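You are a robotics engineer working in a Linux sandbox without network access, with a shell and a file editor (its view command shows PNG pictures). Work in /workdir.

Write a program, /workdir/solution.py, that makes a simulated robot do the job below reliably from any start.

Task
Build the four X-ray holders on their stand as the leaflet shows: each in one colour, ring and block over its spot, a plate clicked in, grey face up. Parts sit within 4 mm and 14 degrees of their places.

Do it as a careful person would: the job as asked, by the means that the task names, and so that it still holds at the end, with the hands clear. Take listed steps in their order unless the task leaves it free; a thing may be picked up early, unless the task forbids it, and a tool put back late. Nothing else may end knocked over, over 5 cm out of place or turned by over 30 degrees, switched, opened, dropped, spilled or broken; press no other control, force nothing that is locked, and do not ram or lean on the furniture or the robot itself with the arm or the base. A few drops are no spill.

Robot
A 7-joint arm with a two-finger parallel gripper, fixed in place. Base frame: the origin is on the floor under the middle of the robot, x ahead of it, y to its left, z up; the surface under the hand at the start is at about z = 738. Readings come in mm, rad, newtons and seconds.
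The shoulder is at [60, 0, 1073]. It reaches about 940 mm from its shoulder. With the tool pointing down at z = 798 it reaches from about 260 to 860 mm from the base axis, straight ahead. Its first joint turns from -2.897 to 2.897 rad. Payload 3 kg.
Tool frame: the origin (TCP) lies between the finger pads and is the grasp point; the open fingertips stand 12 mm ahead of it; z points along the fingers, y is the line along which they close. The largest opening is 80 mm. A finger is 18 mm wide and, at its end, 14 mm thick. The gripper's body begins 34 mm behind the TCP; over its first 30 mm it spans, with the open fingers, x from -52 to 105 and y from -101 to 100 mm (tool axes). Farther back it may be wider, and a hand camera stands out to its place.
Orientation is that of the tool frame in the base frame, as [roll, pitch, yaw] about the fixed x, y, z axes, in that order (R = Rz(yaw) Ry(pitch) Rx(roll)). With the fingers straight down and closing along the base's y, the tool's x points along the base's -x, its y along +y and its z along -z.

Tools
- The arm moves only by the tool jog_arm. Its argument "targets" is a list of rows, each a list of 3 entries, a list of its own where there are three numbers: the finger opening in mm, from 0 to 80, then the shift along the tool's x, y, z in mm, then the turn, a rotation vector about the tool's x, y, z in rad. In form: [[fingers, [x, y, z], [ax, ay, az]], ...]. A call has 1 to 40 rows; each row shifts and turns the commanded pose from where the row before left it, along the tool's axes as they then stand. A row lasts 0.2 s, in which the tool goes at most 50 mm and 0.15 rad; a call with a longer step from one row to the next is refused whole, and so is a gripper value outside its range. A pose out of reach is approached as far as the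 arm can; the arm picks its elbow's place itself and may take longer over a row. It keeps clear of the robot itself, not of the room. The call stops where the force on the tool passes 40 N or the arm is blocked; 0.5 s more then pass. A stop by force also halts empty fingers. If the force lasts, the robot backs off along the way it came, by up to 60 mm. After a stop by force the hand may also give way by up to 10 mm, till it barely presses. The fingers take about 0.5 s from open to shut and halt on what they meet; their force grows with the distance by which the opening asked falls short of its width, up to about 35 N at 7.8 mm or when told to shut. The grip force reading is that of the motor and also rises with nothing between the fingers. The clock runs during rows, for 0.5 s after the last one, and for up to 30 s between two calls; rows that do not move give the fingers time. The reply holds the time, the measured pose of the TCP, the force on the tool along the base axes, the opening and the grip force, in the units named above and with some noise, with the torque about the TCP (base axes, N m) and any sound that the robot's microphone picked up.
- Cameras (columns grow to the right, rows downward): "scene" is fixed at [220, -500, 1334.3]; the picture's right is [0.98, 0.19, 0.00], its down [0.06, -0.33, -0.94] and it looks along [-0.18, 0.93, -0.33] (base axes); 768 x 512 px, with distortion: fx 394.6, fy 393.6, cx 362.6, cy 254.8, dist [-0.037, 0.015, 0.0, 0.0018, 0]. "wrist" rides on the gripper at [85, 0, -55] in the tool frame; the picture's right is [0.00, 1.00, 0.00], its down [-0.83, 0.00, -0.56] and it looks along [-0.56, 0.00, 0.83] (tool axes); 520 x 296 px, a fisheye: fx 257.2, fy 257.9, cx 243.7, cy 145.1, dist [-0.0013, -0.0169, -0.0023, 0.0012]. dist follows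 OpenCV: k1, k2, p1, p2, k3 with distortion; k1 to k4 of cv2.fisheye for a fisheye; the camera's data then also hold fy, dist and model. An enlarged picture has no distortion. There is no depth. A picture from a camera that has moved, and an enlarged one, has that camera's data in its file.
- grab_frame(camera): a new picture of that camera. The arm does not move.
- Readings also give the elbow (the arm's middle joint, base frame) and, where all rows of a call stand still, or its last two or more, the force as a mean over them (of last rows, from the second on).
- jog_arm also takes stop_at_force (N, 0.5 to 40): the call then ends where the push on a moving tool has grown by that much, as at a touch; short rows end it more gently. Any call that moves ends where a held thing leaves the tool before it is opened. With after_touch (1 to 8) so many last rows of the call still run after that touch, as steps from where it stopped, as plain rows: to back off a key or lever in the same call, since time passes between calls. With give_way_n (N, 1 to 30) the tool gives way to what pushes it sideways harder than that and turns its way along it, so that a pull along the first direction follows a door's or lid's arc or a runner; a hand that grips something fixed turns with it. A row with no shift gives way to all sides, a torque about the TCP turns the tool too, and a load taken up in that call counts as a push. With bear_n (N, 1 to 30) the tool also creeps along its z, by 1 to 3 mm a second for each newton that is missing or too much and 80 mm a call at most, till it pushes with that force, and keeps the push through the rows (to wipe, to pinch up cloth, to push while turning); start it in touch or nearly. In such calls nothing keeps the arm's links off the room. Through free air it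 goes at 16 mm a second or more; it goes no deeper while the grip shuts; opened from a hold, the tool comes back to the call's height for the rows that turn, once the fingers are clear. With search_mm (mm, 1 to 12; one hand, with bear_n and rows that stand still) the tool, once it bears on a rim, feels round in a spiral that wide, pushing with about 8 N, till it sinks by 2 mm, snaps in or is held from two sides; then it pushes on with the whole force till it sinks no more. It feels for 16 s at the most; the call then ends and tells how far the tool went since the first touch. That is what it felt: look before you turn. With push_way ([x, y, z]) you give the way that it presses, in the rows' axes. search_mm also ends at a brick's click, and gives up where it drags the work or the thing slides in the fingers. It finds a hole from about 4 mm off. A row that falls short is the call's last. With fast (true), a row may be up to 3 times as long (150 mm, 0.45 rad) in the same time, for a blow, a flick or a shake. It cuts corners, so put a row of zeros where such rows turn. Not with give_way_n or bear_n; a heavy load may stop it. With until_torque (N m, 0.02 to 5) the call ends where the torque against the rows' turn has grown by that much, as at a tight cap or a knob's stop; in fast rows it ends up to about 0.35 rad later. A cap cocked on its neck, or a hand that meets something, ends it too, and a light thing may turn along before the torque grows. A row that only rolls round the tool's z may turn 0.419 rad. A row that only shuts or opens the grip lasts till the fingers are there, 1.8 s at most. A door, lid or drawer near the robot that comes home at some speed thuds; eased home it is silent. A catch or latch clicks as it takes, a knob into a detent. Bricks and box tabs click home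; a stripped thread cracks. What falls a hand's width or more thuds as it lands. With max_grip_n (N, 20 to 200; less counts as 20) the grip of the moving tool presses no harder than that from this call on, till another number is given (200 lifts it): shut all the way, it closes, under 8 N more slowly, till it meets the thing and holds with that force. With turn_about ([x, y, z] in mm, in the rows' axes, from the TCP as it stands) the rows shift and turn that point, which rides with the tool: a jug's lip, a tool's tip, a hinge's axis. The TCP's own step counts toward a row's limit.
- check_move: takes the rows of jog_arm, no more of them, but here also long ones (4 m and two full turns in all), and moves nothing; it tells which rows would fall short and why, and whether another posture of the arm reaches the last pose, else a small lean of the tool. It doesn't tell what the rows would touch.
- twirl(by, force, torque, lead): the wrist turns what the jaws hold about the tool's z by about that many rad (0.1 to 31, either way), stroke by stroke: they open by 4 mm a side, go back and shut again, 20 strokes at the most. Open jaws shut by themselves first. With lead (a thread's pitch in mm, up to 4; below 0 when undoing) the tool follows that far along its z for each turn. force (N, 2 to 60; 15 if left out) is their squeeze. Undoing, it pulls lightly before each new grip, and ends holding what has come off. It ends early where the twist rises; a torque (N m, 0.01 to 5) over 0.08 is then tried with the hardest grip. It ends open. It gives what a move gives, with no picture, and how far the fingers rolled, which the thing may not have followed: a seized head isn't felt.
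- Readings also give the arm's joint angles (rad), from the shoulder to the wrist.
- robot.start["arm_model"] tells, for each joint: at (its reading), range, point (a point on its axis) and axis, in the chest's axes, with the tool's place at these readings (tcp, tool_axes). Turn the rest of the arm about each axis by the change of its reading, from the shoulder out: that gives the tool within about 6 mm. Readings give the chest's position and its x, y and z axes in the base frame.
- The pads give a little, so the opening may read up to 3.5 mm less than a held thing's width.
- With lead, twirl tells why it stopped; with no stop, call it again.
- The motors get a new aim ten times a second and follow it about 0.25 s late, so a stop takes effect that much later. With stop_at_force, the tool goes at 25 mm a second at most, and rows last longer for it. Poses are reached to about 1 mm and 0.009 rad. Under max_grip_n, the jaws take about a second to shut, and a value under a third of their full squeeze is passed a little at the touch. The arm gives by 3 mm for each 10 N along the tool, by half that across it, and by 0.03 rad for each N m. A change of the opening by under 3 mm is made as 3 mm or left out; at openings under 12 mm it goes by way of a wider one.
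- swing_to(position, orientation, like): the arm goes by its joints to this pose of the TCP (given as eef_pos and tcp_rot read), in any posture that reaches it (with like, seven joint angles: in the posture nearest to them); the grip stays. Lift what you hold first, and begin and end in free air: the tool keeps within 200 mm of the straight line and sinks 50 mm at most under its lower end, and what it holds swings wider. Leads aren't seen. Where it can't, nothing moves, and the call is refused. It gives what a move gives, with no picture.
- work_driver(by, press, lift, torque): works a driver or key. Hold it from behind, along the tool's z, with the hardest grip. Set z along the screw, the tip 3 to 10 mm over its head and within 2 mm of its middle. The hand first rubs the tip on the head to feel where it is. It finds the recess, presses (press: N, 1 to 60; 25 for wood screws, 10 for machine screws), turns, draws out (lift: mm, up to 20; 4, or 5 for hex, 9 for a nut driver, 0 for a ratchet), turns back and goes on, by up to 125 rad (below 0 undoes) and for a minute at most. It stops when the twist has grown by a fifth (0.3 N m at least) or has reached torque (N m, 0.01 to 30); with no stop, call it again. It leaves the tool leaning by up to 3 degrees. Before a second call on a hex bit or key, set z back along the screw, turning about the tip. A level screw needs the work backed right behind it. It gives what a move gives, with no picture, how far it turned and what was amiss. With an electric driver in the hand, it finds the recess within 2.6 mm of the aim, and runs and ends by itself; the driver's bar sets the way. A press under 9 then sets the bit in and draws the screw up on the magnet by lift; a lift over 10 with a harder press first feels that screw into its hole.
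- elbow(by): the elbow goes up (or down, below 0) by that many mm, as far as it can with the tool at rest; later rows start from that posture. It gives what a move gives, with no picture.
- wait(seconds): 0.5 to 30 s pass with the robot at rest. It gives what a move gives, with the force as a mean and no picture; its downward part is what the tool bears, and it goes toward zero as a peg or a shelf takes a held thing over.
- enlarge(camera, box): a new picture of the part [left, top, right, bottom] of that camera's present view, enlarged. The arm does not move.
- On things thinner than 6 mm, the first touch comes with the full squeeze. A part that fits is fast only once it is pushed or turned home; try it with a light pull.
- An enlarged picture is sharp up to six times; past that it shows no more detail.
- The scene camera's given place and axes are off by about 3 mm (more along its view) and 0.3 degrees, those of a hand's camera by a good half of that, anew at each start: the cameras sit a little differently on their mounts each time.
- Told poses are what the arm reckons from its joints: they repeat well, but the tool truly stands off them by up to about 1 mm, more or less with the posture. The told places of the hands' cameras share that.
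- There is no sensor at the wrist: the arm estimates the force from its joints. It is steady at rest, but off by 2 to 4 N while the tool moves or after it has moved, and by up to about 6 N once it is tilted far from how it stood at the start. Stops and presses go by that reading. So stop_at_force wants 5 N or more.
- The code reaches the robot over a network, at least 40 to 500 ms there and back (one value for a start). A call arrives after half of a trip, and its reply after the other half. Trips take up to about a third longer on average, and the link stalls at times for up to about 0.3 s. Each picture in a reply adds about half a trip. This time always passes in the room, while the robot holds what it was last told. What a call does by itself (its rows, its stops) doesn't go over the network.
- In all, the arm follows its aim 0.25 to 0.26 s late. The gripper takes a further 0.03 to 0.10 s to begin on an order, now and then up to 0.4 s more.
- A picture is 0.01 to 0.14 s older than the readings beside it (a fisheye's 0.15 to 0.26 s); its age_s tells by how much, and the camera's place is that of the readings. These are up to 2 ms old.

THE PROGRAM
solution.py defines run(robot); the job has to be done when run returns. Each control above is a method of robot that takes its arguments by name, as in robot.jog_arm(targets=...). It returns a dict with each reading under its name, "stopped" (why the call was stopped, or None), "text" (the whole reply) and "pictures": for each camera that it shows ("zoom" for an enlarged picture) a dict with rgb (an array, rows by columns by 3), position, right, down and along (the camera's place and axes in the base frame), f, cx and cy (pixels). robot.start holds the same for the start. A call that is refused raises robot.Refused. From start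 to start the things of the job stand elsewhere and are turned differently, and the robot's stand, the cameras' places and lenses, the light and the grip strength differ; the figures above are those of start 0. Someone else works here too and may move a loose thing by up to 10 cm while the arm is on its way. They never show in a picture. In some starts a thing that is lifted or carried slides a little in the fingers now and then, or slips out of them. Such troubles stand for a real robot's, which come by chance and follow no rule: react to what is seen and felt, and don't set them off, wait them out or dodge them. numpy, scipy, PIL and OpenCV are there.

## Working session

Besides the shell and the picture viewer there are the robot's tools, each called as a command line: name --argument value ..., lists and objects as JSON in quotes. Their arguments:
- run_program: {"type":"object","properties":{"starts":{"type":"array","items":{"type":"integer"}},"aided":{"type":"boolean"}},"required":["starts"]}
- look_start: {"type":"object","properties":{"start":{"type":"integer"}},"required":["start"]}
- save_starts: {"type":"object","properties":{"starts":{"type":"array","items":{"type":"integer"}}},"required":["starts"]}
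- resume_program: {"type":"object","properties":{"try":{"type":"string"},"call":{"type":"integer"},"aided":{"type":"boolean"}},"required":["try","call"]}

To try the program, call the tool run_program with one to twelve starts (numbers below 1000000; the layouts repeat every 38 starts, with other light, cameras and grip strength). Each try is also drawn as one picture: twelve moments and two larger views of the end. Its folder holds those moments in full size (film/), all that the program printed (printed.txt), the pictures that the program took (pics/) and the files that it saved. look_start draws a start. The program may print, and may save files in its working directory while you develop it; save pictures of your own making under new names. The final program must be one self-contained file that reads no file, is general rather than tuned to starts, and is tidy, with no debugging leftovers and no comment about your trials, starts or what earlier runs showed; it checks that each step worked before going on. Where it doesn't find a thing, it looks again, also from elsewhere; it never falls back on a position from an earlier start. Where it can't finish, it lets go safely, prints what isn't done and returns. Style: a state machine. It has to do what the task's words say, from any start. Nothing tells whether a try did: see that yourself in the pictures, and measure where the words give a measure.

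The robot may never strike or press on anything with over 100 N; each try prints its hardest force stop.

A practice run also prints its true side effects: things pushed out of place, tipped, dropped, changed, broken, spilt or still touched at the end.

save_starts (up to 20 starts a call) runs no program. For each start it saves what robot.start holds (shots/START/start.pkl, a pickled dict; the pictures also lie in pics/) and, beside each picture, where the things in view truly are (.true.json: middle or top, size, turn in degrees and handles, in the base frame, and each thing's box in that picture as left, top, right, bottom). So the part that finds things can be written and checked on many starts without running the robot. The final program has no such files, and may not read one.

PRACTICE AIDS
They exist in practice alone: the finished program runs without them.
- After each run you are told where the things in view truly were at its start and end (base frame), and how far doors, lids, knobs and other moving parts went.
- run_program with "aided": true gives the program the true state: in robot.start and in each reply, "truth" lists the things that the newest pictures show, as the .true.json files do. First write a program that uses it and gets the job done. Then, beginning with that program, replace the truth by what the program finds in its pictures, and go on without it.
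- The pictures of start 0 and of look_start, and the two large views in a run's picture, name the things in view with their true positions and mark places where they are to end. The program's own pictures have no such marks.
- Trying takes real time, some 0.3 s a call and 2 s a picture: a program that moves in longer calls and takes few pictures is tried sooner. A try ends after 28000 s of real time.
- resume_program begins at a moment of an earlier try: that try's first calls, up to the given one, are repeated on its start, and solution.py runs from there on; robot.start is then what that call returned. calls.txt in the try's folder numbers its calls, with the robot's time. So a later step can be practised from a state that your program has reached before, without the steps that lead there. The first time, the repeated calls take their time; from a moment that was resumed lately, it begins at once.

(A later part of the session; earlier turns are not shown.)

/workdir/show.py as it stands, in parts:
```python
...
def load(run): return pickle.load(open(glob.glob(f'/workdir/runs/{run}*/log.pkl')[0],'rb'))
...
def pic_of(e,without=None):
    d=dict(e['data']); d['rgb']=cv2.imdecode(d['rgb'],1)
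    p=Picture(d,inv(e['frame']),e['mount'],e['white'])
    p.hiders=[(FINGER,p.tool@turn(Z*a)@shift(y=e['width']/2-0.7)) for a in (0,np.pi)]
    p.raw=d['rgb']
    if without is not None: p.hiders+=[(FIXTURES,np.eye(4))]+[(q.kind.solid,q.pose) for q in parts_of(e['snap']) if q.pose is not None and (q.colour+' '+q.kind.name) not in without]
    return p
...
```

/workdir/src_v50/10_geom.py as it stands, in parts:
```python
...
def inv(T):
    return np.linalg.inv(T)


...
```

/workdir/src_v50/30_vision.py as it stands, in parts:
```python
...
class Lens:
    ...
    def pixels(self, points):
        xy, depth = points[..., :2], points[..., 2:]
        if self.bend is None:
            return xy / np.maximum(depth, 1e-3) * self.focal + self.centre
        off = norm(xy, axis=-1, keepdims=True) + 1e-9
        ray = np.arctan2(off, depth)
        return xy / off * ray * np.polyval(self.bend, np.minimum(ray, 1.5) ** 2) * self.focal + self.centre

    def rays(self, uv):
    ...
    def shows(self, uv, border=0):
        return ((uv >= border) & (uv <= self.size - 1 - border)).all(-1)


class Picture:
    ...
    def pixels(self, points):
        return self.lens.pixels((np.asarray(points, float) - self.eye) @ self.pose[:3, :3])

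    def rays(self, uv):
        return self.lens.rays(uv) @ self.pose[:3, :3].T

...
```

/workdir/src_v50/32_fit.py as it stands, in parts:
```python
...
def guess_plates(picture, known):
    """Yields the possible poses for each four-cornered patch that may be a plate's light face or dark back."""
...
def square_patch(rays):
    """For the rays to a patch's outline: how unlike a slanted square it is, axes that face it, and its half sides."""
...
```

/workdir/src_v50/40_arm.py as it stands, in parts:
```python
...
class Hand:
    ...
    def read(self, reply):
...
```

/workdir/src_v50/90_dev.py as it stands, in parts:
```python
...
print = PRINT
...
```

```bash
cd /workdir && export OMP_NUM_THREADS=1 OPENBLAS_NUM_THREADS=1; awk '/^SURVEY the orange holder.s plate calls 90/,/^LOCATE the teal holder.s plate calls 968/' runs/050_start155/detail.txt | cut -c1-190 | head -70
```

```text
SURVEY the orange holder's plate calls 904-925 t1855 cpu 8.6
    fit light plate pics [193, 194, 195] x66 share 1.00 n308 [  40.33 -213.2    11.42] r[0.1 0.1 0. ]
    fit light plate pics [193] x60 share 0.00 n0 [-440.92  -43.91  108.28] r[-114.7  -45.  -127.4]
    fit dark plate pics [193] x36 share 0.00 n0 [-469.32  -17.68   74.78] r[67.5 80.  71.8]
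    fit light plate pics [194] x76 share 1.00 n154 [  91.72 -160.42  105.33] r[72.3 46.7 80.1]
    fit dark plate pics [194] x4 share 0.33 n208 [  63.94 -153.6    74.81] r[86.7 58.7 75.5]
    fit light plate pics [195] x136 share 1.00 n154 [  41.08 -169.63   98.17] r[-28.3  48.6 -73.7]
    fit dark plate pics [195] x24 share 0.00 n0 [-224.88  163.72   -8.5 ] r[-125.4 -129.2   -0. ]
    fit light plate pics [197, 196] x1 share 1.00 n308 [  60.06 -129.6     6.71] r[ 0.  19.5 -0. ]
    fit light plate pics [199, 198] x13 share 0.73 n154 [ 101.68 -227.99   45.8 ] r[ 85.4 -44.7 -82.8]
    fit light plate pics [199] x16 share 0.89 n84 [ 114.11 -199.96  -21.66] r[ 16.9 -18.8  -4. ]
    fit light plate pics [198] x16 share 0.77 n154 [ 100.34 -228.     44.96] r[-21.   44.4 -72.3]
    TRUTH [  60.7 -129.7    6.8] tilt 20 mine [  60.1 -129.6    6.9]
LOCATE the purple holder's plate calls 925-931 t1863 cpu 0.7
    fit light plate pics [201, 200] x9 share 0.72 n151 [ 114.81 -222.7    25.68] r[-21.3  66.  -64.1]
    fit light plate pics [201] x16 share 0.88 n72 [ 113.86 -199.63  -21.42] r[ 15.9 -18.5  -3.7]
PLAN the purple holder's plate calls 931-931 t1863 cpu 1.1
    pick cost 23.0 opening 47 tilt 47 pad [  0.  -13.4   3.2] dir [ 0.    0.41 -0.91] tumble True skew [0. 0. 0.]
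GRASP the purple holder's plate calls 931-934 t1870 cpu 0.1
    fit light plate pics [202] x2 share 0.31 n148 [ 113.46 -223.57   25.07] r[-21.3  66.  -64.1]
!! GRASP, the purple holder's plate: it has moved
RECOVER the purple holder's plate calls 934-936 t1873 cpu 0.0
LOCATE the purple holder's plate calls 936-942 t1882 cpu 1.1
    fit light plate pics [204, 203] x14 share 0.75 n154 [ 115.31 -235.73   46.57] r[ 66.4 -30.7 -92. ]
    fit light plate pics [204] x16 share 0.74 n154 [ 132.75 -229.85   50.29] r[-20.9 -39.6  73.7]
    fit light plate pics [203] x16 share 0.74 n154 [ 115.32 -235.77   46.63] r[ 66.1 -31.  -92.3]
PLAN the purple holder's plate calls 942-942 t1882 cpu 0.6
    pick cost 23.4 opening 38 tilt 50 pad [ 0.  -0.7  3.4] dir [ 0.    0.21 -0.98] tumble False skew [0. 0. 0.]
GRASP the purple holder's plate calls 942-945 t1889 cpu 0.1
    fit light plate pics [205] x2 share 0.29 n150 [ 115.51 -222.19   23.98] r[-25.9 -59.3  68.9]
!! GRASP, the purple holder's plate: it has moved
RECOVER the purple holder's plate calls 945-947 t1892 cpu 0.0
LOCATE the purple holder's plate calls 947-953 t1901 cpu 0.7
    fit light plate pics [207, 206] x7 share 0.53 n308 [ 112.14 -214.92    8.57] r[-2.2  3.7 -1. ]
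    fit light plate pics [207] x16 share 0.72 n154 [ 102.4  -230.95   45.12] r[ 77.1 -44.3 -83. ]
    TRUTH [  60.7 -129.7    6.8] tilt 20 mine None
    TRUTH [  39.6 -212.6   10.8] tilt 0 mine None
    TRUTH [ 115.8 -132.8   10.8] tilt 0 mine None
    TRUTH [  88.2 -190.3    6.8] tilt 166 mine None
SURVEY the purple holder's plate calls 953-968 t1926 cpu 3.7
    fit light plate pics [208, 209, 210] x28 share 1.00 n308 [  40.23 -213.16   11.45] r[0.1 0.1 0. ]
    fit light plate pics [208] x18 share 0.00 n0 [-436.93  -49.34  113.9 ] r[-114.4  -46.5 -126.8]
    fit dark plate pics [208] x14 share 0.00 n0 [-467.58  -21.43   78.02] r[66.2 81.  72. ]
    fit dark plate pics [209] x2 share 0.46 n208 [  67.5  -155.25   81.19] r[85.4 65.6 70.8]
    fit light plate pics [209] x30 share 0.93 n154 [ 129.54 -220.     82.41] r[-40.  -41.2  80.4]
    fit light plate pics [210] x52 share 0.93 n154 [  89.57 -227.96   77.43] r[-25.7  42.4 -79.4]
    fit dark plate pics [210] x12 share 0.00 n0 [-228.85  170.97   -8.5 ] r[-123.  -131.5    0. ]
    fit light plate pics [212, 211] x11 share 0.83 n139 [  41.2  -132.58    2.53] r[-0.2 -1.3 -0. ]
    fit light plate pics [212] x16 share 0.79 n154 [  40.95 -144.93   29.16] r[-26.3 -61.4  61.4]
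    fit light plate pics [211] x16 share 0.92 n98 [  41.48 -131.62    0.8 ] r[ -0.6   2.  179.5]
    TRUTH [  60.7 -129.7    6.8] tilt 20 mine [  41.2 -132.6    2.5]
LOCATE the teal holder's plate calls 968-974 t1934 cpu 0.2
```

```bash
cd /workdir && cat src/32_fit.py
```

```text
Fit = namedtuple("Fit", "pose share length")
NO_FIT = Fit(None, 0, np.inf)
NARROW, WIDE = (3.5, 2.5, 1.5, 1, 0.7, 0.5), (7, 5, 3.5, 2.5, 1.5, 1, 0.7)
WIDEST = (20, 14, 10) + WIDE
POSTURE_ERROR = (2.5, 2.5, 2, 0.005, 0.005, 0.005)
POSSIBLE, LIKELY, SURE = 0.5, 0.62, 0.85


def merit(found):
    """The length of outline that was matched, less what was not."""
    return found.length * (2.5 * found.share - 1.5)


def trace(pictures, looks, pose, reach):
    return [Edges(picture, shape, colour, pose, reach,
                  picture.hiders + [(other, pose) for other, _ in looks if other is not shape])
            for picture in pictures for shape, colour in looks]


def trust(edges):
    return np.concatenate([0.2 * e.found * min(1, e.scale / 3) ** 2 for e in edges])


def judge(edges, pose):
    """How much of the outline in view lies on an edge, with each colour counting alike."""
    good = {}
    for e in edges:
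        good.setdefault(e.colour, []).extend((e.found > 0) & (np.abs(e.errors(pose)) < 0.4 + 0.7 / e.scale))
    return Fit(pose, np.mean([sum(on) / max(len(on), 20) for on in good.values()]), sum(map(len, good.values())))


def fit(pictures, looks, pose, spread, reaches=WIDE, frame=None):
    """Fits a body's outline to the pictures. Its pose may be off by spread along and about frame's axes."""
    frame = pose @ shift(*looks[0][0].middle) if frame is None else frame
    within, offset = inv(frame) @ pose, np.zeros(6)

    def errors(step):
        moved = frame @ nudge(offset + step) @ within
        return np.concatenate([e.errors(moved) for e in edges])

    for reach in reaches:
        edges = trace(pictures, looks, pose, reach)
        offset += solve(errors, trust(edges), np.array(spread, float), offset, reach / 2)
        pose = frame @ nudge(offset) @ within
    return judge(edges, pose)


def fit_mount(pictures, looks):
    """Fits the level stand, near the origin, and the camera's true place on the hand to pictures from all sides."""
    spread, offset = np.array([20, 20, 20, 0.001, 0.001, 0.1, 5, 5, 8, 0.01, 0.01, 0.01]), np.zeros(12)

    def errors(step):
        stand, camera = nudge((offset + step)[:6]), inv(nudge(offset[6:])) @ nudge((offset + step)[6:])
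        return np.concatenate([e.errors(stand, camera) for e in edges])

    for reach in WIDEST:
        edges = trace(pictures, looks, nudge(offset[:6]), reach)
        offset += solve(errors, trust(edges), spread, offset, reach / 2)
        for picture in pictures:
            picture.set_mount(MOUNT @ nudge(offset[6:]))
    return judge(edges, nudge(offset[:6])), MOUNT @ nudge(offset[6:])


# ---------------------------------------------------------------- searching the pictures

def plane_grid(frame, half, cell):
    """A square grid of points in the frame's x-y plane."""
    x, y = np.meshgrid(*[np.arange(-round(half / cell), round(half / cell) + 1) * cell] * 2)
    return place(frame, np.stack([x, y, 0 * x], -1))


def guess_stand(picture, height):
    """The stand's pose and its colours from left to right, by the row of four spots."""
    cell = 4.0
    grid = plane_grid(shift(*picture.at_height(picture.lens.centre, height)), 500, cell)
    off = norm(plane_grid(np.eye(4), 36, cell), axis=-1)
    spot, round_it = off < SPOT_RADIUS - 3, (off > SPOT_RADIUS + 4) & (off < 37)
    kernel = np.float32(spot / spot.sum() - round_it / round_it.sum())
    maps = {c: cv2.filter2D(sample(picture.likeness(c), picture.pixels(grid)), -1, kernel) for c in HUES}
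    peaks = []
    for score in maps.values():
        rows, columns = np.nonzero((score > 0.3) & (score >= cv2.dilate(score, np.ones((9, 9)))))
        peaks += list(grid[rows, columns])
    best, guess = 1.6, None
    for (a, b), (i, j) in itertools.product(itertools.permutations(peaks, 2), itertools.combinations(SOCKETS_X, 2)):
        if abs(norm(b - a) / (j - i) - 1) > 0.15 or np.cross(b - a, a)[2] < 0:
            continue
        spots = np.array([a + (b - a) * (x - i) / (j - i) for x in SOCKETS_X])
        scores = {c: sample(score, (spots - grid[0, 0])[:, :2] / cell) for c, score in maps.items()}
        for colours in itertools.permutations(HUES):
            total = sum(scores[c][k] for k, c in enumerate(colours))
            if total > best:
                middle = picture.eye + (spots.mean(0) - picture.eye) * (j - i) / norm(b - a)
                pose = shift(*middle) @ tip_onto(X, unit(b - a)) @ shift(0, -SPOT_Y, -STAND_Z)
                best, guess = total, (pose, colours)
    return guess


def cover(picture, bodies):
    """The pixels that the bodies take up."""
    mask = np.zeros(picture.rgb.shape[:2], np.uint8)
    for shape, pose in bodies:
        for piece in shape.pieces:
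            uv = picture.pixels(place(pose, piece))
            if np.abs(uv).max() < 1e4:
                cv2.fillConvexPoly(mask, cv2.convexHull(uv.round().astype(np.int32)), 1)
    return cv2.dilate(mask, np.ones((5, 5), np.uint8)) > 0


def on_bench(points):
    """Whether points lie over the open part of the bench."""
    x, y, z = np.moveaxis(points, -1, 0)
    behind = ((np.abs(x - 22) < 215) & (y > 75 + 0.5 * z)) | ((x < -250) & (y > 80))
    return (np.abs(x) < WALL_X) & (y > -345) & (y < 340) & ~behind


def blobs(picture, others, colour, areas):
    """The middles of the patches of a colour that no known body explains, at the height that other pictures tell."""
    mask, *masks = (np.uint8((p.likeness(colour) > 0.5) & ~cover(p, p.hiders)) for p in [picture] + others)
    count, labels = cv2.connectedComponents(cv2.dilate(mask, np.ones((5, 5), np.uint8)))
    sizes, heights = np.bincount(labels[mask > 0], minlength=count), np.arange(BENCH_Z, 180, 2)
    for label in np.argsort(-sizes)[:8]:
        if sizes[label] <= 20:
            return
        pixels = np.argwhere((labels == label) & (mask > 0))[:, ::-1]
        uv = pixels.mean(0)
        lying = ground(picture.at_height(uv, 7)) + 7
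        layers = picture.at_height(pixels[::1 + len(pixels) // 200], heights[:, None, None])
        scores = sum(sample(m, p.pixels(layers)).mean(1) for p, m in zip(others, masks))
        scores = scores - np.abs(heights - lying) / 2000
        raised = [heights[scores.argmax()]] if scores.max() > 0.3 and heights[scores.argmax()] > lying + 4 else []
        for height in raised + [lying]:
            point, rays = picture.at_height(uv, height), picture.rays([uv, uv + [1, 0], uv + [0, 1]])
            area = sizes[label] * norm(np.cross(*(rays[1:] - rays[0]))) * norm(point - picture.eye) ** 2
            if on_bench(point) and areas[0] < area < areas[1]:
                yield point


def guess_by_shape(picture, part, point):
    """The poses near a point in which a ring or block best fills the patch of its colour."""
    cell, kind = 2.0, part.kind
    facing = shift(*point) @ tip_onto(Z, unit(point - picture.eye))
    half = round((kind.solid.radius + 4) / cell)
    grid = plane_grid(facing, half * cell + 40, cell)
    worth = np.where(cover(picture, picture.hiders), 0, 2 * picture.likeness(part.colour) - 1).astype(np.float32)
    seen = sample(worth, picture.pixels(grid))
    downs = [(down, 1.1) for down in kind.rests + [-Z]] + [(down, 1.0) for down in sphere(70)]
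    guesses = []
    for down, favour in downs:
        lying = tip_onto(down, -Z) @ shift(*-kind.solid.middle)
        for yaw in rad(np.arange(0, 360, 15)):
            pose = turn(Z * yaw) @ lying
            columns, rows = ((place(pose, kind.fine) @ facing[:3, :2]) / cell + half).round().astype(int).T
            shadow = np.zeros((2 * half + 1,) * 2, np.float32)
            shadow[rows, columns] = 1
            shadow *= cv2.blur(shadow, (3, 3)) ** 3
            _, score, _, (column, row) = cv2.minMaxLoc(cv2.matchTemplate(seen, shadow, cv2.TM_CCORR))
            guesses.append((score * favour, shift(*grid[row + half, column + half]) @ pose))
    guesses.sort(key=lambda guess: -guess[0])
    chosen = []
    for score, pose in guesses[:80]:
        if score > max(25, 0.7 * guesses[0][0]) and all(apart(pose, other)[1] > 24 for other in chosen):
            chosen.append(pose)
    return chosen[:8]


def guess_lying_arm(pictures, collar):
    """The poses of an arm with its collar at that point, by the straight edges of its shaft."""
    slopes, yaws = (a.ravel() for a in np.meshgrid(rad(np.arange(3, 80, 7)), rad(np.arange(0, 360, 1.5))))
    ways = np.c_[np.cos(yaws) * np.cos(slopes), np.sin(yaws) * np.cos(slopes), np.sin(slopes)]
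    shafts = collar + ways[:, None] * np.r_[-45:-9:3, 12:46:3][:, None]
    scores = -0.01 * slopes - (shafts[:, 0, 2] < ground(shafts[:, 0]) - 4)
    for picture in pictures:
        across = unit(np.cross(ways, collar - picture.eye))[:, None]
        left, a, b, right = (np.log(sample(picture.rgb, picture.pixels(shafts + k * across)).mean(-1) + 10)
                             for k in (-4, -1, 1, 4))
        contrast = np.maximum(*(np.minimum(np.abs(inner - left), np.abs(inner - right)) for inner in (a, b)))
        scores = scores + np.minimum(contrast, 0.15).mean(1)
    chosen = []
    for way in ways[np.argsort(-scores)[:150]]:
        if all(8 < angle(way, other) < 172 for other in chosen):
            chosen.append(way)
    return [square_up(shift(*collar) @ tip_onto(Z, way) @ shift(*-COLLAR)) for way in chosen[:6]]


def square_up(pose):
    """An arm's pose rolled so that its sides are upright, as the fingers will take them."""
    pose = pose.copy()
    pose[:3, 0] = unit(np.cross(Z, pose[:3, 2]))
    pose[:3, 1] = np.cross(pose[:3, 2], pose[:3, 0])
    return pose


def guess_plates(picture, known):
    """Yields the possible poses for each four-cornered patch that may be a plate's light face or dark back."""
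    light, patches = picture.rgb.mean(2), []
    for level, side in itertools.product(np.geomspace(10, 220, 36), (1, -1)):
        mask = np.uint8((side * (light - level) > 0) & ~known)
        for contour in cv2.findContours(mask, cv2.RETR_LIST, cv2.CHAIN_APPROX_NONE)[0]:
            if -1e5 < cv2.contourArea(contour, oriented=True) < -120 and picture.lens.shows(contour, 1).all():
                patches.append(square_patch(picture.rays(contour[:, 0])) + (side,))
    taken = []
    for misfit, facing, stretch, side in sorted(patches, key=lambda patch: patch[0] - 0.05 * patch[3]):
        if misfit > 0.12 or any(angle(facing[:3, 2], other) < 2.5 for other in taken):
            continue
        poses = []
        for axes, lean in itertools.product((stretch, stretch[:, ::-1] * [1, -1]), (1, -1)):
            axes = axes / ((11.9, 16.9) if side > 0 else (16.3, 21.3))
            _, (scale, least), (_, slant) = np.linalg.svd(axes)
            x, y = np.vstack([axes / scale, lean * np.sqrt(1 - (least / scale) ** 2) * slant]).T * [[1], [-side]]
            pose = shift(z=1 / scale)
            pose[:3, :3] = np.c_[x, y, np.cross(x, y)]
            pose = shift(*picture.eye) @ facing @ pose
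            if on_bench(pose[:3, 3]) and -60 < pose[2, 3] < 190:
                level = about(pose[:3, 3], tip_onto(pose[:3, 2], side * Z)) @ pose
                poses += [pose, grounded(picture, PLATE, pose)]
                poses += [grounded(picture, PLATE, level, height) for height in (0, REST_Z)]
        if poses:
            taken.append(facing[:3, 2])
            yield poses


def square_patch(rays):
    """For the rays to a patch's outline: how unlike a slanted square it is, axes that face it, and its half sides."""
    facing = tip_onto(Z, unit(rays.mean(0)))
    flat = rays @ facing[:3, :2] / (rays @ facing[:3, 2:3])
    moments = cv2.moments(np.float32(1000 * flat))
    area, x, y, xx, xy, yy = (moments[name] for name in ("m00", "m10", "m01", "mu20", "mu11", "mu02"))
    middle = np.array([x, y]) / area / 1000
    stretch = np.linalg.cholesky(np.array([[xx, xy], [xy, yy]]) * 3 / area) / 1000
    square = (flat - middle) @ inv(stretch).T
    askew = turn(Z * np.angle(-np.mean((square @ [1, 1j]) ** 4)) / 4)[:2, :2]
    misfit = np.abs(np.abs(square @ askew).max(1) - 1).mean() * 2
    return misfit, facing @ tip_onto(Z, unit(np.r_[middle, 1])), stretch @ askew


def grounded(picture, kind, pose, height=0):
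    """The pose, slid along the line of sight till the part is at that height over the ground."""
    sight = unit(place(pose, kind.solid.middle) - picture.eye)
    for _ in range(2):
        points = place(pose, kind.solid.corners)
        pose = shift(*sight * (points[:, 2] - ground(points) - height).min() / max(-sight[2], 0.2)) @ pose
    return pose


def ranged(pictures, eye, part, pose):
    """The pose, slid along the line of sight from the eye to where the pictures show the part's colour."""
    shape, colour = part.looks(pose)[0]
    if colour not in HUES:
        return pose
    steps = np.outer(np.arange(-180, 31, 3), unit(place(pose, shape.middle) - eye))
    points = place(pose, shape.points[::3]) + steps[:, None]
    scores = sum(sample(picture.likeness(colour), picture.pixels(points)).mean(1) for picture in pictures)
    return shift(*steps[(scores - norm(steps, axis=1) / 1000).argmax()]) @ pose


def guesses(picture, others, part):
    """Yields a list of likely poses for each place where the picture seems to show a loose part."""
    kind = part.kind
    if kind is ARM:
        for point in blobs(picture, others, part.colour, (50, 330)):
            yield guess_lying_arm([picture] + others, point)
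    elif kind is PLATE:
        yield from guess_plates(picture, cover(picture, [body for body in picture.hiders if body[0] is kind.solid]))
    else:
        for point in blobs(picture, others, part.colour, (250, 6000)):
            poses = guess_by_shape(picture, part, point)
            yield poses if point[2] > ground(point) + 30 else [grounded(picture, kind, pose) for pose in poses]


def fit_loose(pictures, part, pose):
    twins = [pose @ twin for twin in part.kind.fallen.twins if part.kind.has_fallen(pose)]
    return max((fit(pictures, part.looks(pose), start, part.kind.slack) for start in [pose] + twins), key=merit)


def fit_near(pictures, part, pose, spread, frame):
    """Fits a part whose pose is known to that spread. If it doesn't match, the arm's own error is allowed for."""
    near = fit(pictures, part.looks(pose), pose, spread, NARROW, frame)
    if near.share > SURE:
        return near
    far = fit(pictures, part.looks(pose), pose, np.hypot(spread, POSTURE_ERROR), (5,) + NARROW, frame)
    return far if far.share > max(near.share + 0.1, LIKELY) else near


def fit_seated(pictures, part):
    return fit_near(pictures, part, part.seat(), part.kind.play, part.seat())


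def fit_again(pictures, part, pose):
    """Refines a pose that has been measured before. An arm's thin outline may change it less."""
    spread = np.array([0.6, 0.6, 0.3, 0.008, 0.008, 0.008]) * (1 if part.kind is ARM else 2)
    return fit_near(pictures, part, pose, spread, shift(*place(pose, part.kind.looks[0][0].middle)))


def finds(pictures, part):
    """Yields fits of a loose part to all the pictures: at its usual places, then where one of them seems to show it."""
    solid = part.kind.solid
    taken = [pose for shape, pose in pictures[0].hiders if shape is solid]
    for pose in part.kind.stores + ([part.seat()] if part.base.done else []):
        in_view = any(picture.lens.shows(picture.pixels(place(pose, solid.middle)), 30) for picture in pictures)
        if in_view and all(apart(pose, other, solid.middle)[0] > 25 for other in taken):
            yield fit_loose(pictures, part, pose)
    for picture in pictures:
        others = [other for other in pictures if other is not picture]
        for poses in guesses(picture, others, part):
            fits = sorted((fit_loose([picture], part, pose) for pose in poses), key=merit, reverse=True)
            for k, seen in enumerate(fits):
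                if seen.share > POSSIBLE and all(sum(apart(seen.pose, other.pose)) > 12 for other in fits[:k]):
                    yield fit_loose(pictures, part, ranged(others, picture.eye, part, seen.pose))


def best_of(fits, enough):
    """The best of the fits, of which no more are made once one matches well enough."""
    best = NO_FIT
    for found in fits:
        best = max(best, found, key=merit)
        if best.share > enough:
            break
    return best
```

```bash
cd /workdir && export OMP_NUM_THREADS=1 OPENBLAS_NUM_THREADS=1; ./py show.py 050_start155 194,195,198,199,200,201,206,207,211 3 0.9; cat src/30_vision.py
```

```text
# ---------------------------------------------------------------- pictures

HUES = {"teal": (180, 26), "orange": (26, 26), "purple": (272, 28), "green": (128, 27)}
MOUNT = np.array([[0, -0.8268, -0.5625, 84.2], [1, 0, 0, 0], [0, -0.5625, 0.8268, -55], [0, 0, 0, 1]])
CAMERA_SLOPE = angle(MOUNT[:3, 2], Z)


def sample(image, uv):
    """The image at pixel places of any shape; 0 outside it."""
    flat = np.asarray(uv, np.float32).reshape(-1, 2)
    grid = np.vstack([flat, np.zeros((1000 - len(flat) % 1000, 2), np.float32)]).reshape(-1, 1000, 2)
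    values = cv2.remap(image, grid, None, cv2.INTER_LINEAR).reshape(-1, *image.shape[2:])
    return values[:len(flat)].reshape(*np.shape(uv)[:-1], *image.shape[2:])


class Lens:
    """Maps between the hand camera's own axes and its pixels."""

    def __init__(self, data):
        self.focal = np.array([data["f"], data.get("fy", data["f"])], float)
        self.centre = np.array([data["cx"], data["cy"]], float)
        self.size = np.array(data["rgb"].shape[1::-1])
        self.bend = np.r_[np.array(data["dist"])[::-1], 1] if data.get("model") == "fisheye" else None

    def pixels(self, points):
        xy, depth = points[..., :2], points[..., 2:]
        if self.bend is None:
            return xy / np.maximum(depth, 1e-3) * self.focal + self.centre
        off = norm(xy, axis=-1, keepdims=True) + 1e-9
        ray = np.arctan2(off, depth)
        return xy / off * ray * np.polyval(self.bend, np.minimum(ray, 1.5) ** 2) * self.focal + self.centre

    def rays(self, uv):
        xy = (np.asarray(uv, float) - self.centre) / self.focal
        if self.bend is not None:
            ray = bent = norm(xy, axis=-1, keepdims=True) + 1e-9
            for _ in range(5):
                ray = bent / np.polyval(self.bend, ray ** 2)
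            xy = xy / bent * np.tan(np.minimum(ray, 1.5))
        return unit(np.concatenate([xy, np.ones_like(xy[..., :1])], -1))

    def shows(self, uv, border=0):
        return ((uv >= border) & (uv <= self.size - 1 - border)).all(-1)


class Picture:
    """A picture of the hand camera, with the pose of the tool when it was taken."""

    def __init__(self, data, frame, mount, white):
        self.lens = Lens(data)
        told = shift(*data["position"])
        told[:3, :3] = Rotation.from_matrix(np.c_[data["right"], data["down"], data["along"]]).as_matrix()
        self.tool = frame @ told @ inv(MOUNT)
        self.set_mount(mount)
        self.rgb = cv2.GaussianBlur(data["rgb"].astype(np.float32), (0, 0), 0.8) / np.float32(white)
        self.fingers, self.hiders = [], []
        self.maps = {}

    def set_mount(self, mount):
        self.pose = self.tool @ mount
        self.eye = self.pose[:3, 3]

    def pixels(self, points):
        return self.lens.pixels((np.asarray(points, float) - self.eye) @ self.pose[:3, :3])

    def rays(self, uv):
        return self.lens.rays(uv) @ self.pose[:3, :3].T

    def at_height(self, uv, z):
        rays = self.rays(uv)
        return self.eye + rays * (z - self.eye[2]) / np.minimum(rays[..., 2:], -1e-3)

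    def likeness(self, colour):
        """For each pixel, how much it looks like that colour, from 0 to 1."""
        if colour not in self.maps:
            hue, saturation, value = cv2.split(cv2.cvtColor(self.rgb, cv2.COLOR_RGB2HSV))
            strength = saturation * value / (value + 15)
            if colour in HUES:
                middle, width = HUES[colour]
                off = np.abs((hue - middle + 180) % 360 - 180)
                like = np.clip((width - off) / 10 + 0.5, 0, 1) * np.clip((strength - 0.15) / 0.16, 0, 1)
            else:
                like = np.clip((0.36 - strength) / 0.12, 0, 1)
            self.maps[colour] = like
        return self.maps[colour]


class Edges:
    """Where the outline of a body at a guessed pose really lies in a picture.

    A "light" face doesn't show edge-on. Of "lit metal" only the upper side shows, and its width is known less well.
    """

    def __init__(self, picture, shape, colour, pose, reach, hiders):
        self.picture, self.colour = picture, colour
        eye, leeway = (place(pose, shape.middle) + 15 * Z, 1.7) if colour == "lit metal" else (picture.eye, 1)
        points, out = shape.outline(place(inv(pose), eye))
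        world, beside = place(pose, points), place(pose, points + 0.5 * out)
        seen = picture.lens.shows(picture.pixels(world), 4)
        seen &= colour != "light" or angle(unit(eye - pose[:3, 3]), pose[:3, 2]) < 78
        seen &= ~hidden(hiders, picture.eye, np.vstack([world, beside])).reshape(2, -1).any(0)
        self.points, world, beside = points[seen], world[seen], beside[seen]
        uv = picture.pixels(world)
        along = picture.pixels(world + np.cross(unit(world - eye), beside - world)) - uv
        across = picture.pixels(beside) - uv
        self.normals = unit(along[:, ::-1] * [1, -1])
        self.normals *= np.sign((self.normals * across).sum(1, keepdims=True))
        self.scale = 2 * leeway * np.median(norm(across, axis=1)) if len(uv) else 1.0
        self.uv, self.found = self.search(uv, colour, int(np.clip(reach * self.scale, 3, 60)))

    def search(self, uv, colour, reach):
        steps = np.arange(-reach - 3, reach + 4)
        lines = uv[:, None] + steps[:, None] * self.normals[:, None]
        side = (self.normals[:, ::-1] * [1, -1])[:, None]
        rgb = sum(sample(self.picture.rgb, lines + k * side) for k in (-1.5, 0, 1.5)) / 3
        like = sample(self.picture.likeness(colour), lines)
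        slope = norm(rgb[:, 2:] - rgb[:, :-2], axis=2)
        before, here, after = slope[:, 1:-3], slope[:, 2:-2], slope[:, 3:-1]
        inner, outer, light = like[:, :-6], like[:, 6:], rgb.mean(2) + 10
        if colour in HUES:
            score = np.clip(inner - 0.7 * outer, 0, 1) * here / (here + 6)
        elif colour == "light":
            score = inner * np.clip(1.6 - 2 * light[:, 6:] / light[:, :-6], 0, 1) * here / (here + 10)
        elif colour == "dark":
            score = inner * np.clip(7.7 - 8 * light[:, :-6] / light[:, 6:], 0, 1) * here / (here + 4)
        else:
            score = (here - 3) / (here + 8)
        inside = self.picture.lens.shows(lines)
        score = score * (here >= before) * (here > after) * inside[:, :-6] * inside[:, 6:]
        best = (score / (1 + 2 * (steps[3:-3] / reach) ** 2)).argmax(1)
        a, b, c, score = (v[np.arange(len(uv)), best] for v in (before, here, after, score))
        offset = best - reach + np.clip(0.5 * (a - c) / (a - 2 * b + c - 1e-6), -0.5, 0.5)
        return uv + offset[:, None] * self.normals, np.where(score > 0.16, score, 0)

    def errors(self, pose, camera_step=None):
        """The distances in mm from the outline at that pose to the edges."""
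        camera = self.picture.pose if camera_step is None else self.picture.pose @ camera_step
        uv = self.picture.lens.pixels(place(inv(camera) @ pose, self.points))
        return ((uv - self.uv) * self.normals).sum(1) / self.scale


def solve(errors, weights, spread, offset, width):
    """A robust least-squares step. The unknowns stand at offset from a guess that is good to spread."""
    size = np.minimum(spread, 1) * 1e-3
    base = errors(0 * size)
    slopes = np.stack([(errors(step) - base) / step.sum() for step in np.diag(size)], 1)
    step = 0 * size
    for _ in range(5):
        w = weights / (1 + ((base + slopes @ step) / width) ** 2) ** 2 / (0.3 + width) ** 2
        step = -np.linalg.solve(slopes.T * w @ slopes + np.diag(spread ** -2.0),
                                slopes.T * w @ base + offset * spread ** -2.0)
    return step
```

View /workdir/tmp/a.png

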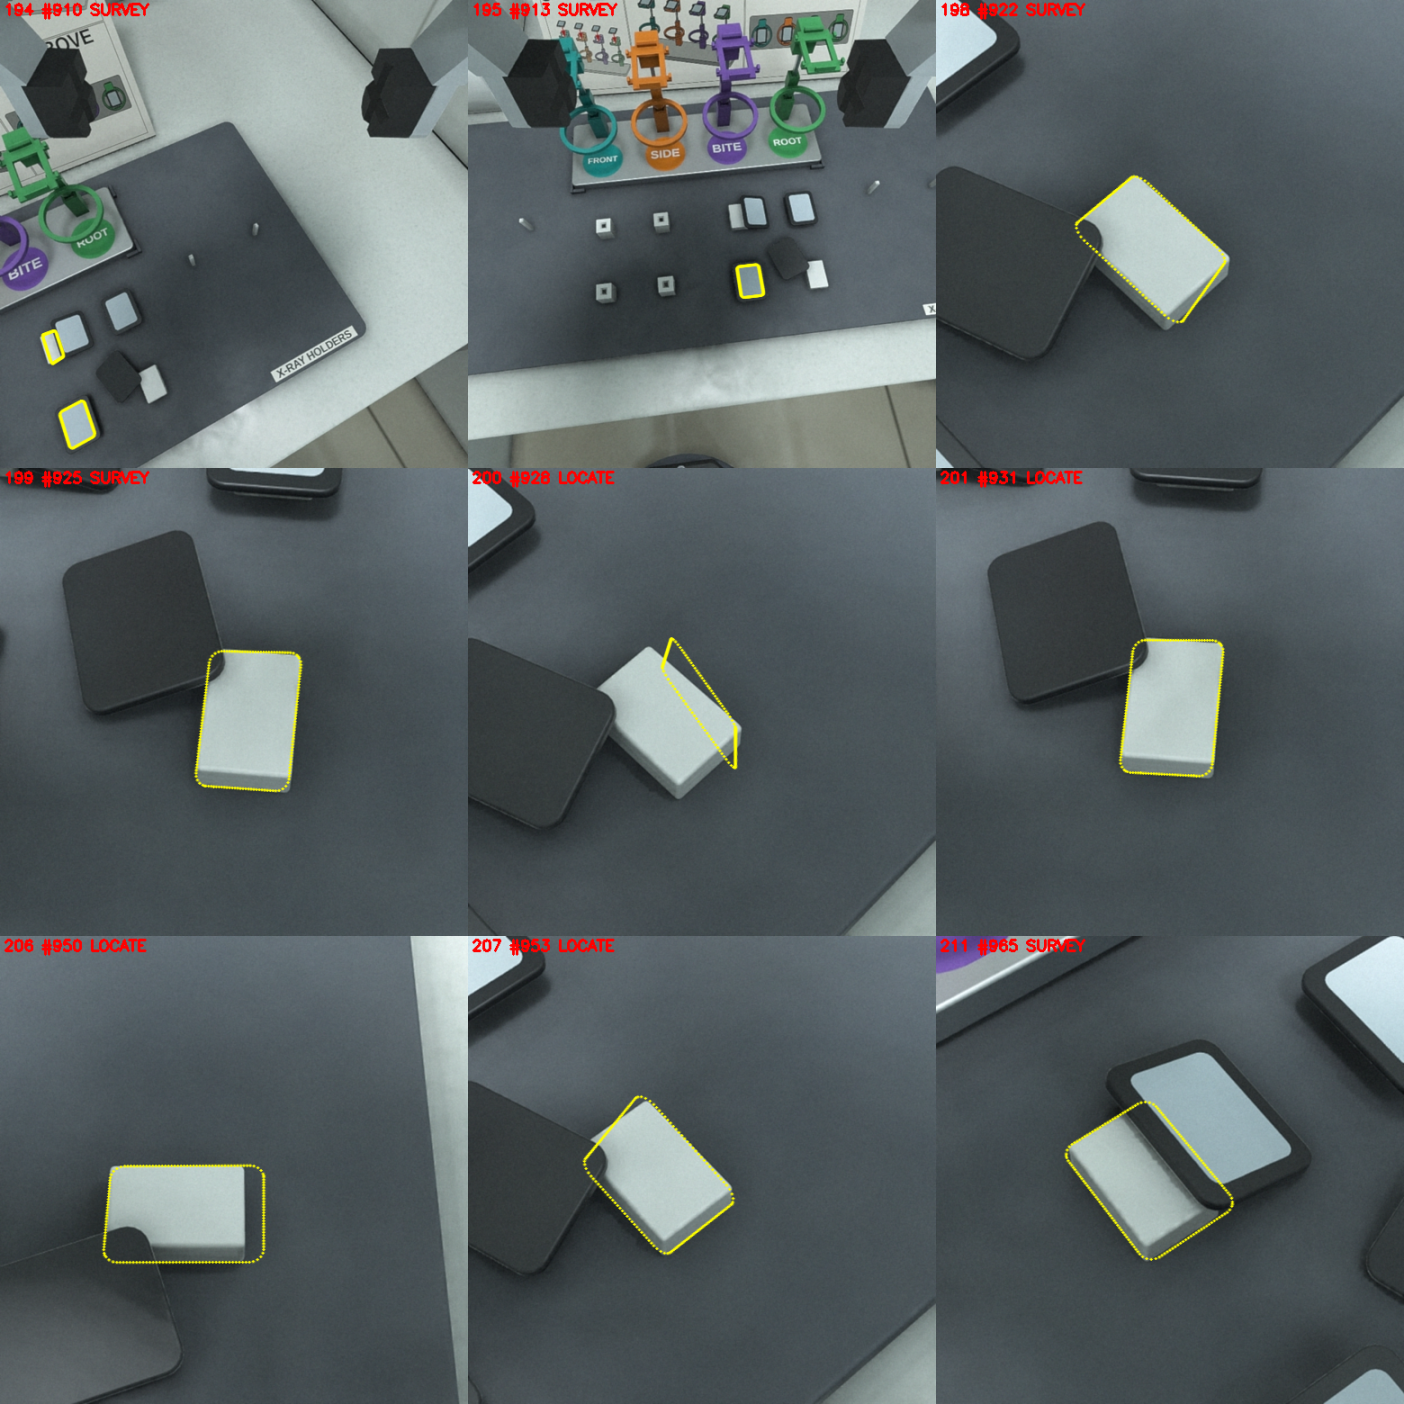

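```bash
cd /workdir && export OMP_NUM_THREADS=1 OPENBLAS_NUM_THREADS=1; cat evsurvey.py evfind.py | head -80; cat > tmp/s.py <<'E'
import re,glob,numpy as np
for f in sorted(glob.glob('/workdir/runs/0[2-5]*/detail.txt')):
    t=open(f).read()
    for m in re.finditer(r"^LOCATE the \w+ holder's plate calls (\d+)-(\d+).*\n((?:    (?:fit|TRUTH).*\n)*)",t,re.M):
        b=m.group(3); fits=re.findall(r"fit (\w+) plate pics \[\d+, \d+\] x\d+ share (\S+) n(\d+) \[([^\]]*)\]",b)
        if not fits: continue
        best=max(fits,key=lambda x:float(x[1]))
        if float(best[1])<0.97 or best[0]=='dark':
            tr=re.findall(r"TRUTH \[([^\]]*)\] tilt (\d+) mine (.*)",b)
            print(f.split('/')[3],m.group(1),best,[(a,c) for a,c,d in tr if d!='None'])
E
./py tmp/s.py
```

```text
from show import *
import sys
np.set_printoptions(precision=1,suppress=True,linewidth=200)
for run in sys.argv[1:]:
    D=load(run); L=[e for e in D['log'] if e['state']=='SURVEY'][:3]
    j=job_at(run,[s for s in D['snaps'] if s[1]=='SURVEY'][0][0],'SURVEY')
    ref={}
    for n,name,s in D['snaps']:
        if name=='PLAN': k,c,T,d,t=s['parts'][s['part']]; ref.setdefault((k,c),np.array(T))
    pics=[pic_of(e) for e in L]
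    for p in pics: p.fingers=p.hiders
    t0=time.time(); out=[]
    for part in (p for k in STEPS for p in j.parts if p.kind is k):
        f=j.find(part,j.mask(pics),8,0.8); part.pose=f.pose; R=ref.get((part.kind.name,part.colour))
        if part.kind in (RING,BLOCK) or f.share<.75 or not part.is_stored(f.pose): out.append('%s %s %.2f %s'%(part.colour[0],part.kind.name,f.share,'-' if R is None or f.pose is None else '%.1f'%norm(place(R,part.kind.coarse)-place(f.pose,part.kind.coarse),axis=1).max()))
    print(run,'%.0fs'%(time.time()-t0),' | '.join(out))
"""evfind.py RUN [kinds] : re-finds parts in the last picture pair of each LOCATE/SEARCH from scratch; compares with the truth"""
from show import *
import re
np.set_printoptions(precision=1,suppress=True,linewidth=200)
run=sys.argv[1]; kinds=sys.argv[2].split(',') if len(sys.argv)>2 else list(KINDS)
L=load(run)['log']; txt=open(glob.glob(f'runs/{run}*/detail.txt')[0]).read()
for m in re.finditer(r"^(LOCATE|SEARCH) the (\w+) holder's (\w+) calls (\d+)-(\d+).*\n((?:    .*\n)*)",txt,re.M):
    st,c,k,a,b,body=m.groups(); idx=[i for i,e in enumerate(L) if int(a)<e['n']<=int(b)][-2:]
    tr=[(np.array(x.split(),float),t) for x,t in re.findall(r'TRUTH \[(.*?)\] tilt (\d+)',body)]
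    if k not in kinds or len(idx)<2 or not tr: continue
    e=L[idx[1]]; j=Job(FakeRobot()); j.parts=parts_of(e['snap']); part=[p for p in j.parts if p.colour==c and p.kind.name==k][0]
    if part.pose is not None and part.is_stored(part.pose) and tr[0][1]=='0' and 'all' not in sys.argv: continue
    part.pose=None; pics=[pic_of(L[i]) for i in idx[::-1]]
    for p in pics: p.fingers=p.hiders
    t0=time.time(); f=j.find(part,j.mask(pics,part),3,0.9)
    mine=None if f.pose is None else place(f.pose,part.kind.solid.middle); t=min(tr,key=lambda t:0 if mine is None else norm(t[0]-mine))
    print(idx,c,k,'truth',t[0],t[1],'share %.2f n%s'%(f.share,f.length),'' if mine is None else 'err %s tilt %.0f'%(mine-t[0],angle(f.pose[:3,2],Z)),'%.1fs'%(time.time()-t0))
024_start4 901 ('light', '0.57', '305', '  38.25 -134.5     7.01') []
024_start4 930 ('dark', '0.69', '416', ' 188.72 -231.52    1.24') [(' 189.5 -232.5    0.7', '180')]
024_start4 949 ('light', '0.86', '79', ' 113.38 -214.91    7.93') []
024_start4 963 ('light', '0.69', '228', ' 113.22 -211.72   -0.62') []
024_start4 974 ('light', '0.60', '255', ' 116.04 -210.93    0.84') []
026_start10 841 ('dark', '0.90', '416', ' -90.79 -158.87    1.91') [(' -90.  -159.3    1.4', '180')]
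026_start11 1143 ('light', '0.86', '308', '  89.39 -128.85    6.6 ') [('  89.4 -129.     5.8', '14')]
029_start52 1059 ('light', '0.81', '308', ' 115.02 -211.72   10.55') [(' 116.6 -212.1   12.7', '0')]
029_start52 1094 ('light', '0.90', '308', '-166.18 -236.9     0.87') [('-165.  -235.7    3.7', '0')]
029_start52 1262 ('dark', '1.00', '73', '72.06 50.29 11.01') [(' 40.4 -53.6 154.7', '7')]
029_start54 738 ('light', '0.72', '308', ' 113.92 -122.58   10.75') [(' 113.1 -121.4   11.9', '0')]
029_start57 1050 ('light', '0.60', '286', ' 114.2  -212.9     4.09') []
030_start52 711 ('light', '0.91', '308', '  39.74 -212.91   10.77') [('  41.2 -212.8   10.9', '0')]
030_start52 748 ('light', '0.80', '308', ' 114.42 -212.15   11.28') [(' 116.2 -212.4   10.9', '0')]
030_start52 784 ('light', '0.91', '308', '  39.69 -132.87   10.38') [('  41.8 -132.7   10.9', '0')]
041_start59 894 ('light', '0.81', '154', '  47.57 -231.18   44.45') []
041_start59 905 ('light', '0.82', '154', '  47.41 -231.12   44.4 ') []
041_start59 916 ('light', '0.46', '192', '  37.79 -210.82   -1.26') []
042_start117 709 ('light', '0.90', '308', ' 114.95 -133.13   10.41') [(' 114.7 -133.1    8.5', '0')]
050_start155 925 ('light', '0.72', '151', ' 114.81 -222.7    25.68') []
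050_start155 936 ('light', '0.75', '154', ' 115.31 -235.73   46.57') []
050_start155 947 ('light', '0.53', '308', ' 112.14 -214.92    8.57') []
050_start155 1098 ('light', '0.73', '150', ' 114.79 -222.63   25.48') []
050_start155 1109 ('light', '0.73', '150', ' 114.82 -222.73   25.51') []
050_start155 1120 ('light', '0.72', '154', ' 131.21 -229.32   50.47') []
050_start155 1648 ('light', '0.00', '0', ' 115.03 -221.5    25.  ') []
050_start155 1675 ('light', '0.81', '149', ' 115.   -222.43   25.17') []
050_start155 1687 ('light', '0.81', '149', ' 114.85 -222.49   25.18') []
050_start155 1699 ('light', '0.81', '149', ' 115.52 -222.24   24.79') []
050_start155 1710 ('light', '0.50', '205', ' 116.17 -211.91   -1.41') []
050_start155 1737 ('light', '0.81', '149', ' 114.84 -222.21   25.14') []
```

```bash
cd /workdir && export OMP_NUM_THREADS=1 OPENBLAS_NUM_THREADS=1; cat > tmp/d.py <<'E'
from show import *
np.set_printoptions(precision=2,suppress=True,linewidth=200)
L=load('050_start155')['log']; c=np.array([88.2,-190.3,6.8])
for i in (194,195,198,199,200,201,209,210):
    p=pic_of(L[i]); light=p.rgb.mean(2); out=[]
    for level in np.geomspace(10,220,36):
        mask=np.uint8(light<level)
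        for contour in cv2.findContours(mask, cv2.RETR_LIST, cv2.CHAIN_APPROX_NONE)[0]:
            a=cv2.contourArea(contour, oriented=True)
            if -1e5<a<-120 and cv2.pointPolygonTest(contour,tuple(map(float,p.pixels(c))),False)>0:
                m,f,s=square_patch(p.rays(contour[:,0])); out.append('%.0f:%d %.2f%s'%(level,-a,m,'' if p.lens.shows(contour,1).all() else ' cut'))
    print(i,out)
    for poses in guess_plates(p,np.zeros(light.shape,bool)): print('    guess',poses[1][:3,3],poses[1][2,2].round(2))
E
./py tmp/d.py
```

```text
194 ['54:1919 0.25', '58:2301 0.49', '64:11898 0.46', '70:30891 0.22', '76:55398 0.34 cut', '83:69491 0.35 cut', '91:93179 0.28 cut', '99:98600 0.30 cut']
    guess [  36.62 -212.17    2.84] 1.0
    guess [  65.83 -134.87   23.8 ] 0.2
    guess [ 117.21 -136.91   23.6 ] 0.32
    guess [  42.79 -138.11   24.07] -0.08
    guess [ 118.22 -215.03   22.33] 0.29
195 ['58:19116 0.22', '64:26222 0.27', '70:31725 0.22', '76:42924 0.25', '83:49527 0.26', '91:59939 0.28']
    guess [  38.44 -216.01   22.81] 0.34
    guess [ 110.56 -139.1    24.79] 0.12
    guess [  57.39 -137.65   24.78] 0.21
    guess [  34.88 -141.12   24.64] 0.19
    guess [ -49.53 -209.81   21.01] 0.53
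    guess [-113.81 -135.9    23.73] 0.35
    guess [ -49.47 -136.24   22.53] 0.48
    guess [ 110.41 -217.52   23.33] 0.13
    guess [-213.2   138.09   13.42] 0.4
198 ['64:38965 0.25 cut', '70:45730 0.42 cut', '76:92431 0.28 cut']
    guess [ 108.92 -221.06   24.39] 0.1
199 ['58:25265 0.24', '64:31531 0.38', '70:61137 0.22']
    guess [ 115.47 -220.9    18.15] 0.73
200 ['58:18531 0.63 cut', '64:34311 0.27 cut', '70:41837 0.50 cut', '76:93198 0.26 cut']
201 ['58:18580 0.36', '64:29315 0.41', '70:39342 0.34']
    guess [ 115.57 -221.18   18.66] 0.71
209 ['54:1925 0.24', '58:2315 0.50', '64:12433 0.40', '70:31233 0.24', '76:55317 0.34 cut', '83:70000 0.37 cut', '91:93468 0.28 cut', '99:99030 0.30 cut']
    guess [  36.3  -212.28    2.46] 1.0
    guess [  65.59 -134.96   23.77] 0.2
    guess [ 117.   -136.99   23.61] 0.31
    guess [  42.66 -138.25   24.07] -0.07
    guess [ 117.99 -215.03   22.38] 0.28
210 ['58:17076 0.28', '64:23827 0.21', '70:30706 0.22', '76:41171 0.26', '83:47932 0.24', '91:57261 0.28']
    guess [  38.3  -215.51   22.72] 0.36
    guess [  57.14 -137.03   24.79] 0.21
    guess [ 110.29 -138.77   24.84] 0.13
    guess [ -49.53 -209.45   21.1 ] 0.53
    guess [  34.77 -140.3    24.58] 0.2
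    guess [ -49.64 -135.83   22.42] 0.49
    guess [-113.92 -135.43   23.64] 0.36
    guess [ 110.12 -217.01   23.42] 0.12
    guess [-216.97  144.95   13.36] 0.4
```

```bash
cd /workdir && export OMP_NUM_THREADS=1 OPENBLAS_NUM_THREADS=1; cat > tmp/d.py <<'E'
from show import *
np.set_printoptions(precision=2,suppress=True,linewidth=200)
ims=[]
def idx(L,a,b): return [i for i,e in enumerate(L) if a<e['n']<=b]
for run,sel in (('050_start155',[195,199,206]),('024_start4',(930,937)),('026_start10',(841,848))):
    L=load(run)['log']
    if isinstance(sel,tuple): 
        s=idx(L,*sel); far=[i for i,e in enumerate(L[:s[0]]) if e['state'] in('SURVEY','SEARCH') and inv(e['frame'])[2]@np.r_[e['data']['position'],1]>330]; sel=[far[-1]]+s[:1]
    for i in sel:
        p=pic_of(L[i]); b=cv2.GaussianBlur(p.rgb,(0,0),1.5)+5
        m=np.log(b[...,2]/b[...,0]); ims+=[np.uint8(np.clip(p.rgb*2,0,255)),np.dstack([np.uint8(np.clip(m*700+70,0,255))]*3)]
ims=[cv2.resize(i,(400,400)) for i in ims]
while len(ims)%4: ims.append(ims[0]*0)
cv2.imwrite('tmp/a.png',np.vstack([np.hstack(ims[k:k+4]) for k in range(0,len(ims),4)])[...,::-1])
E
./py tmp/d.py
```

```text
(no output)
```

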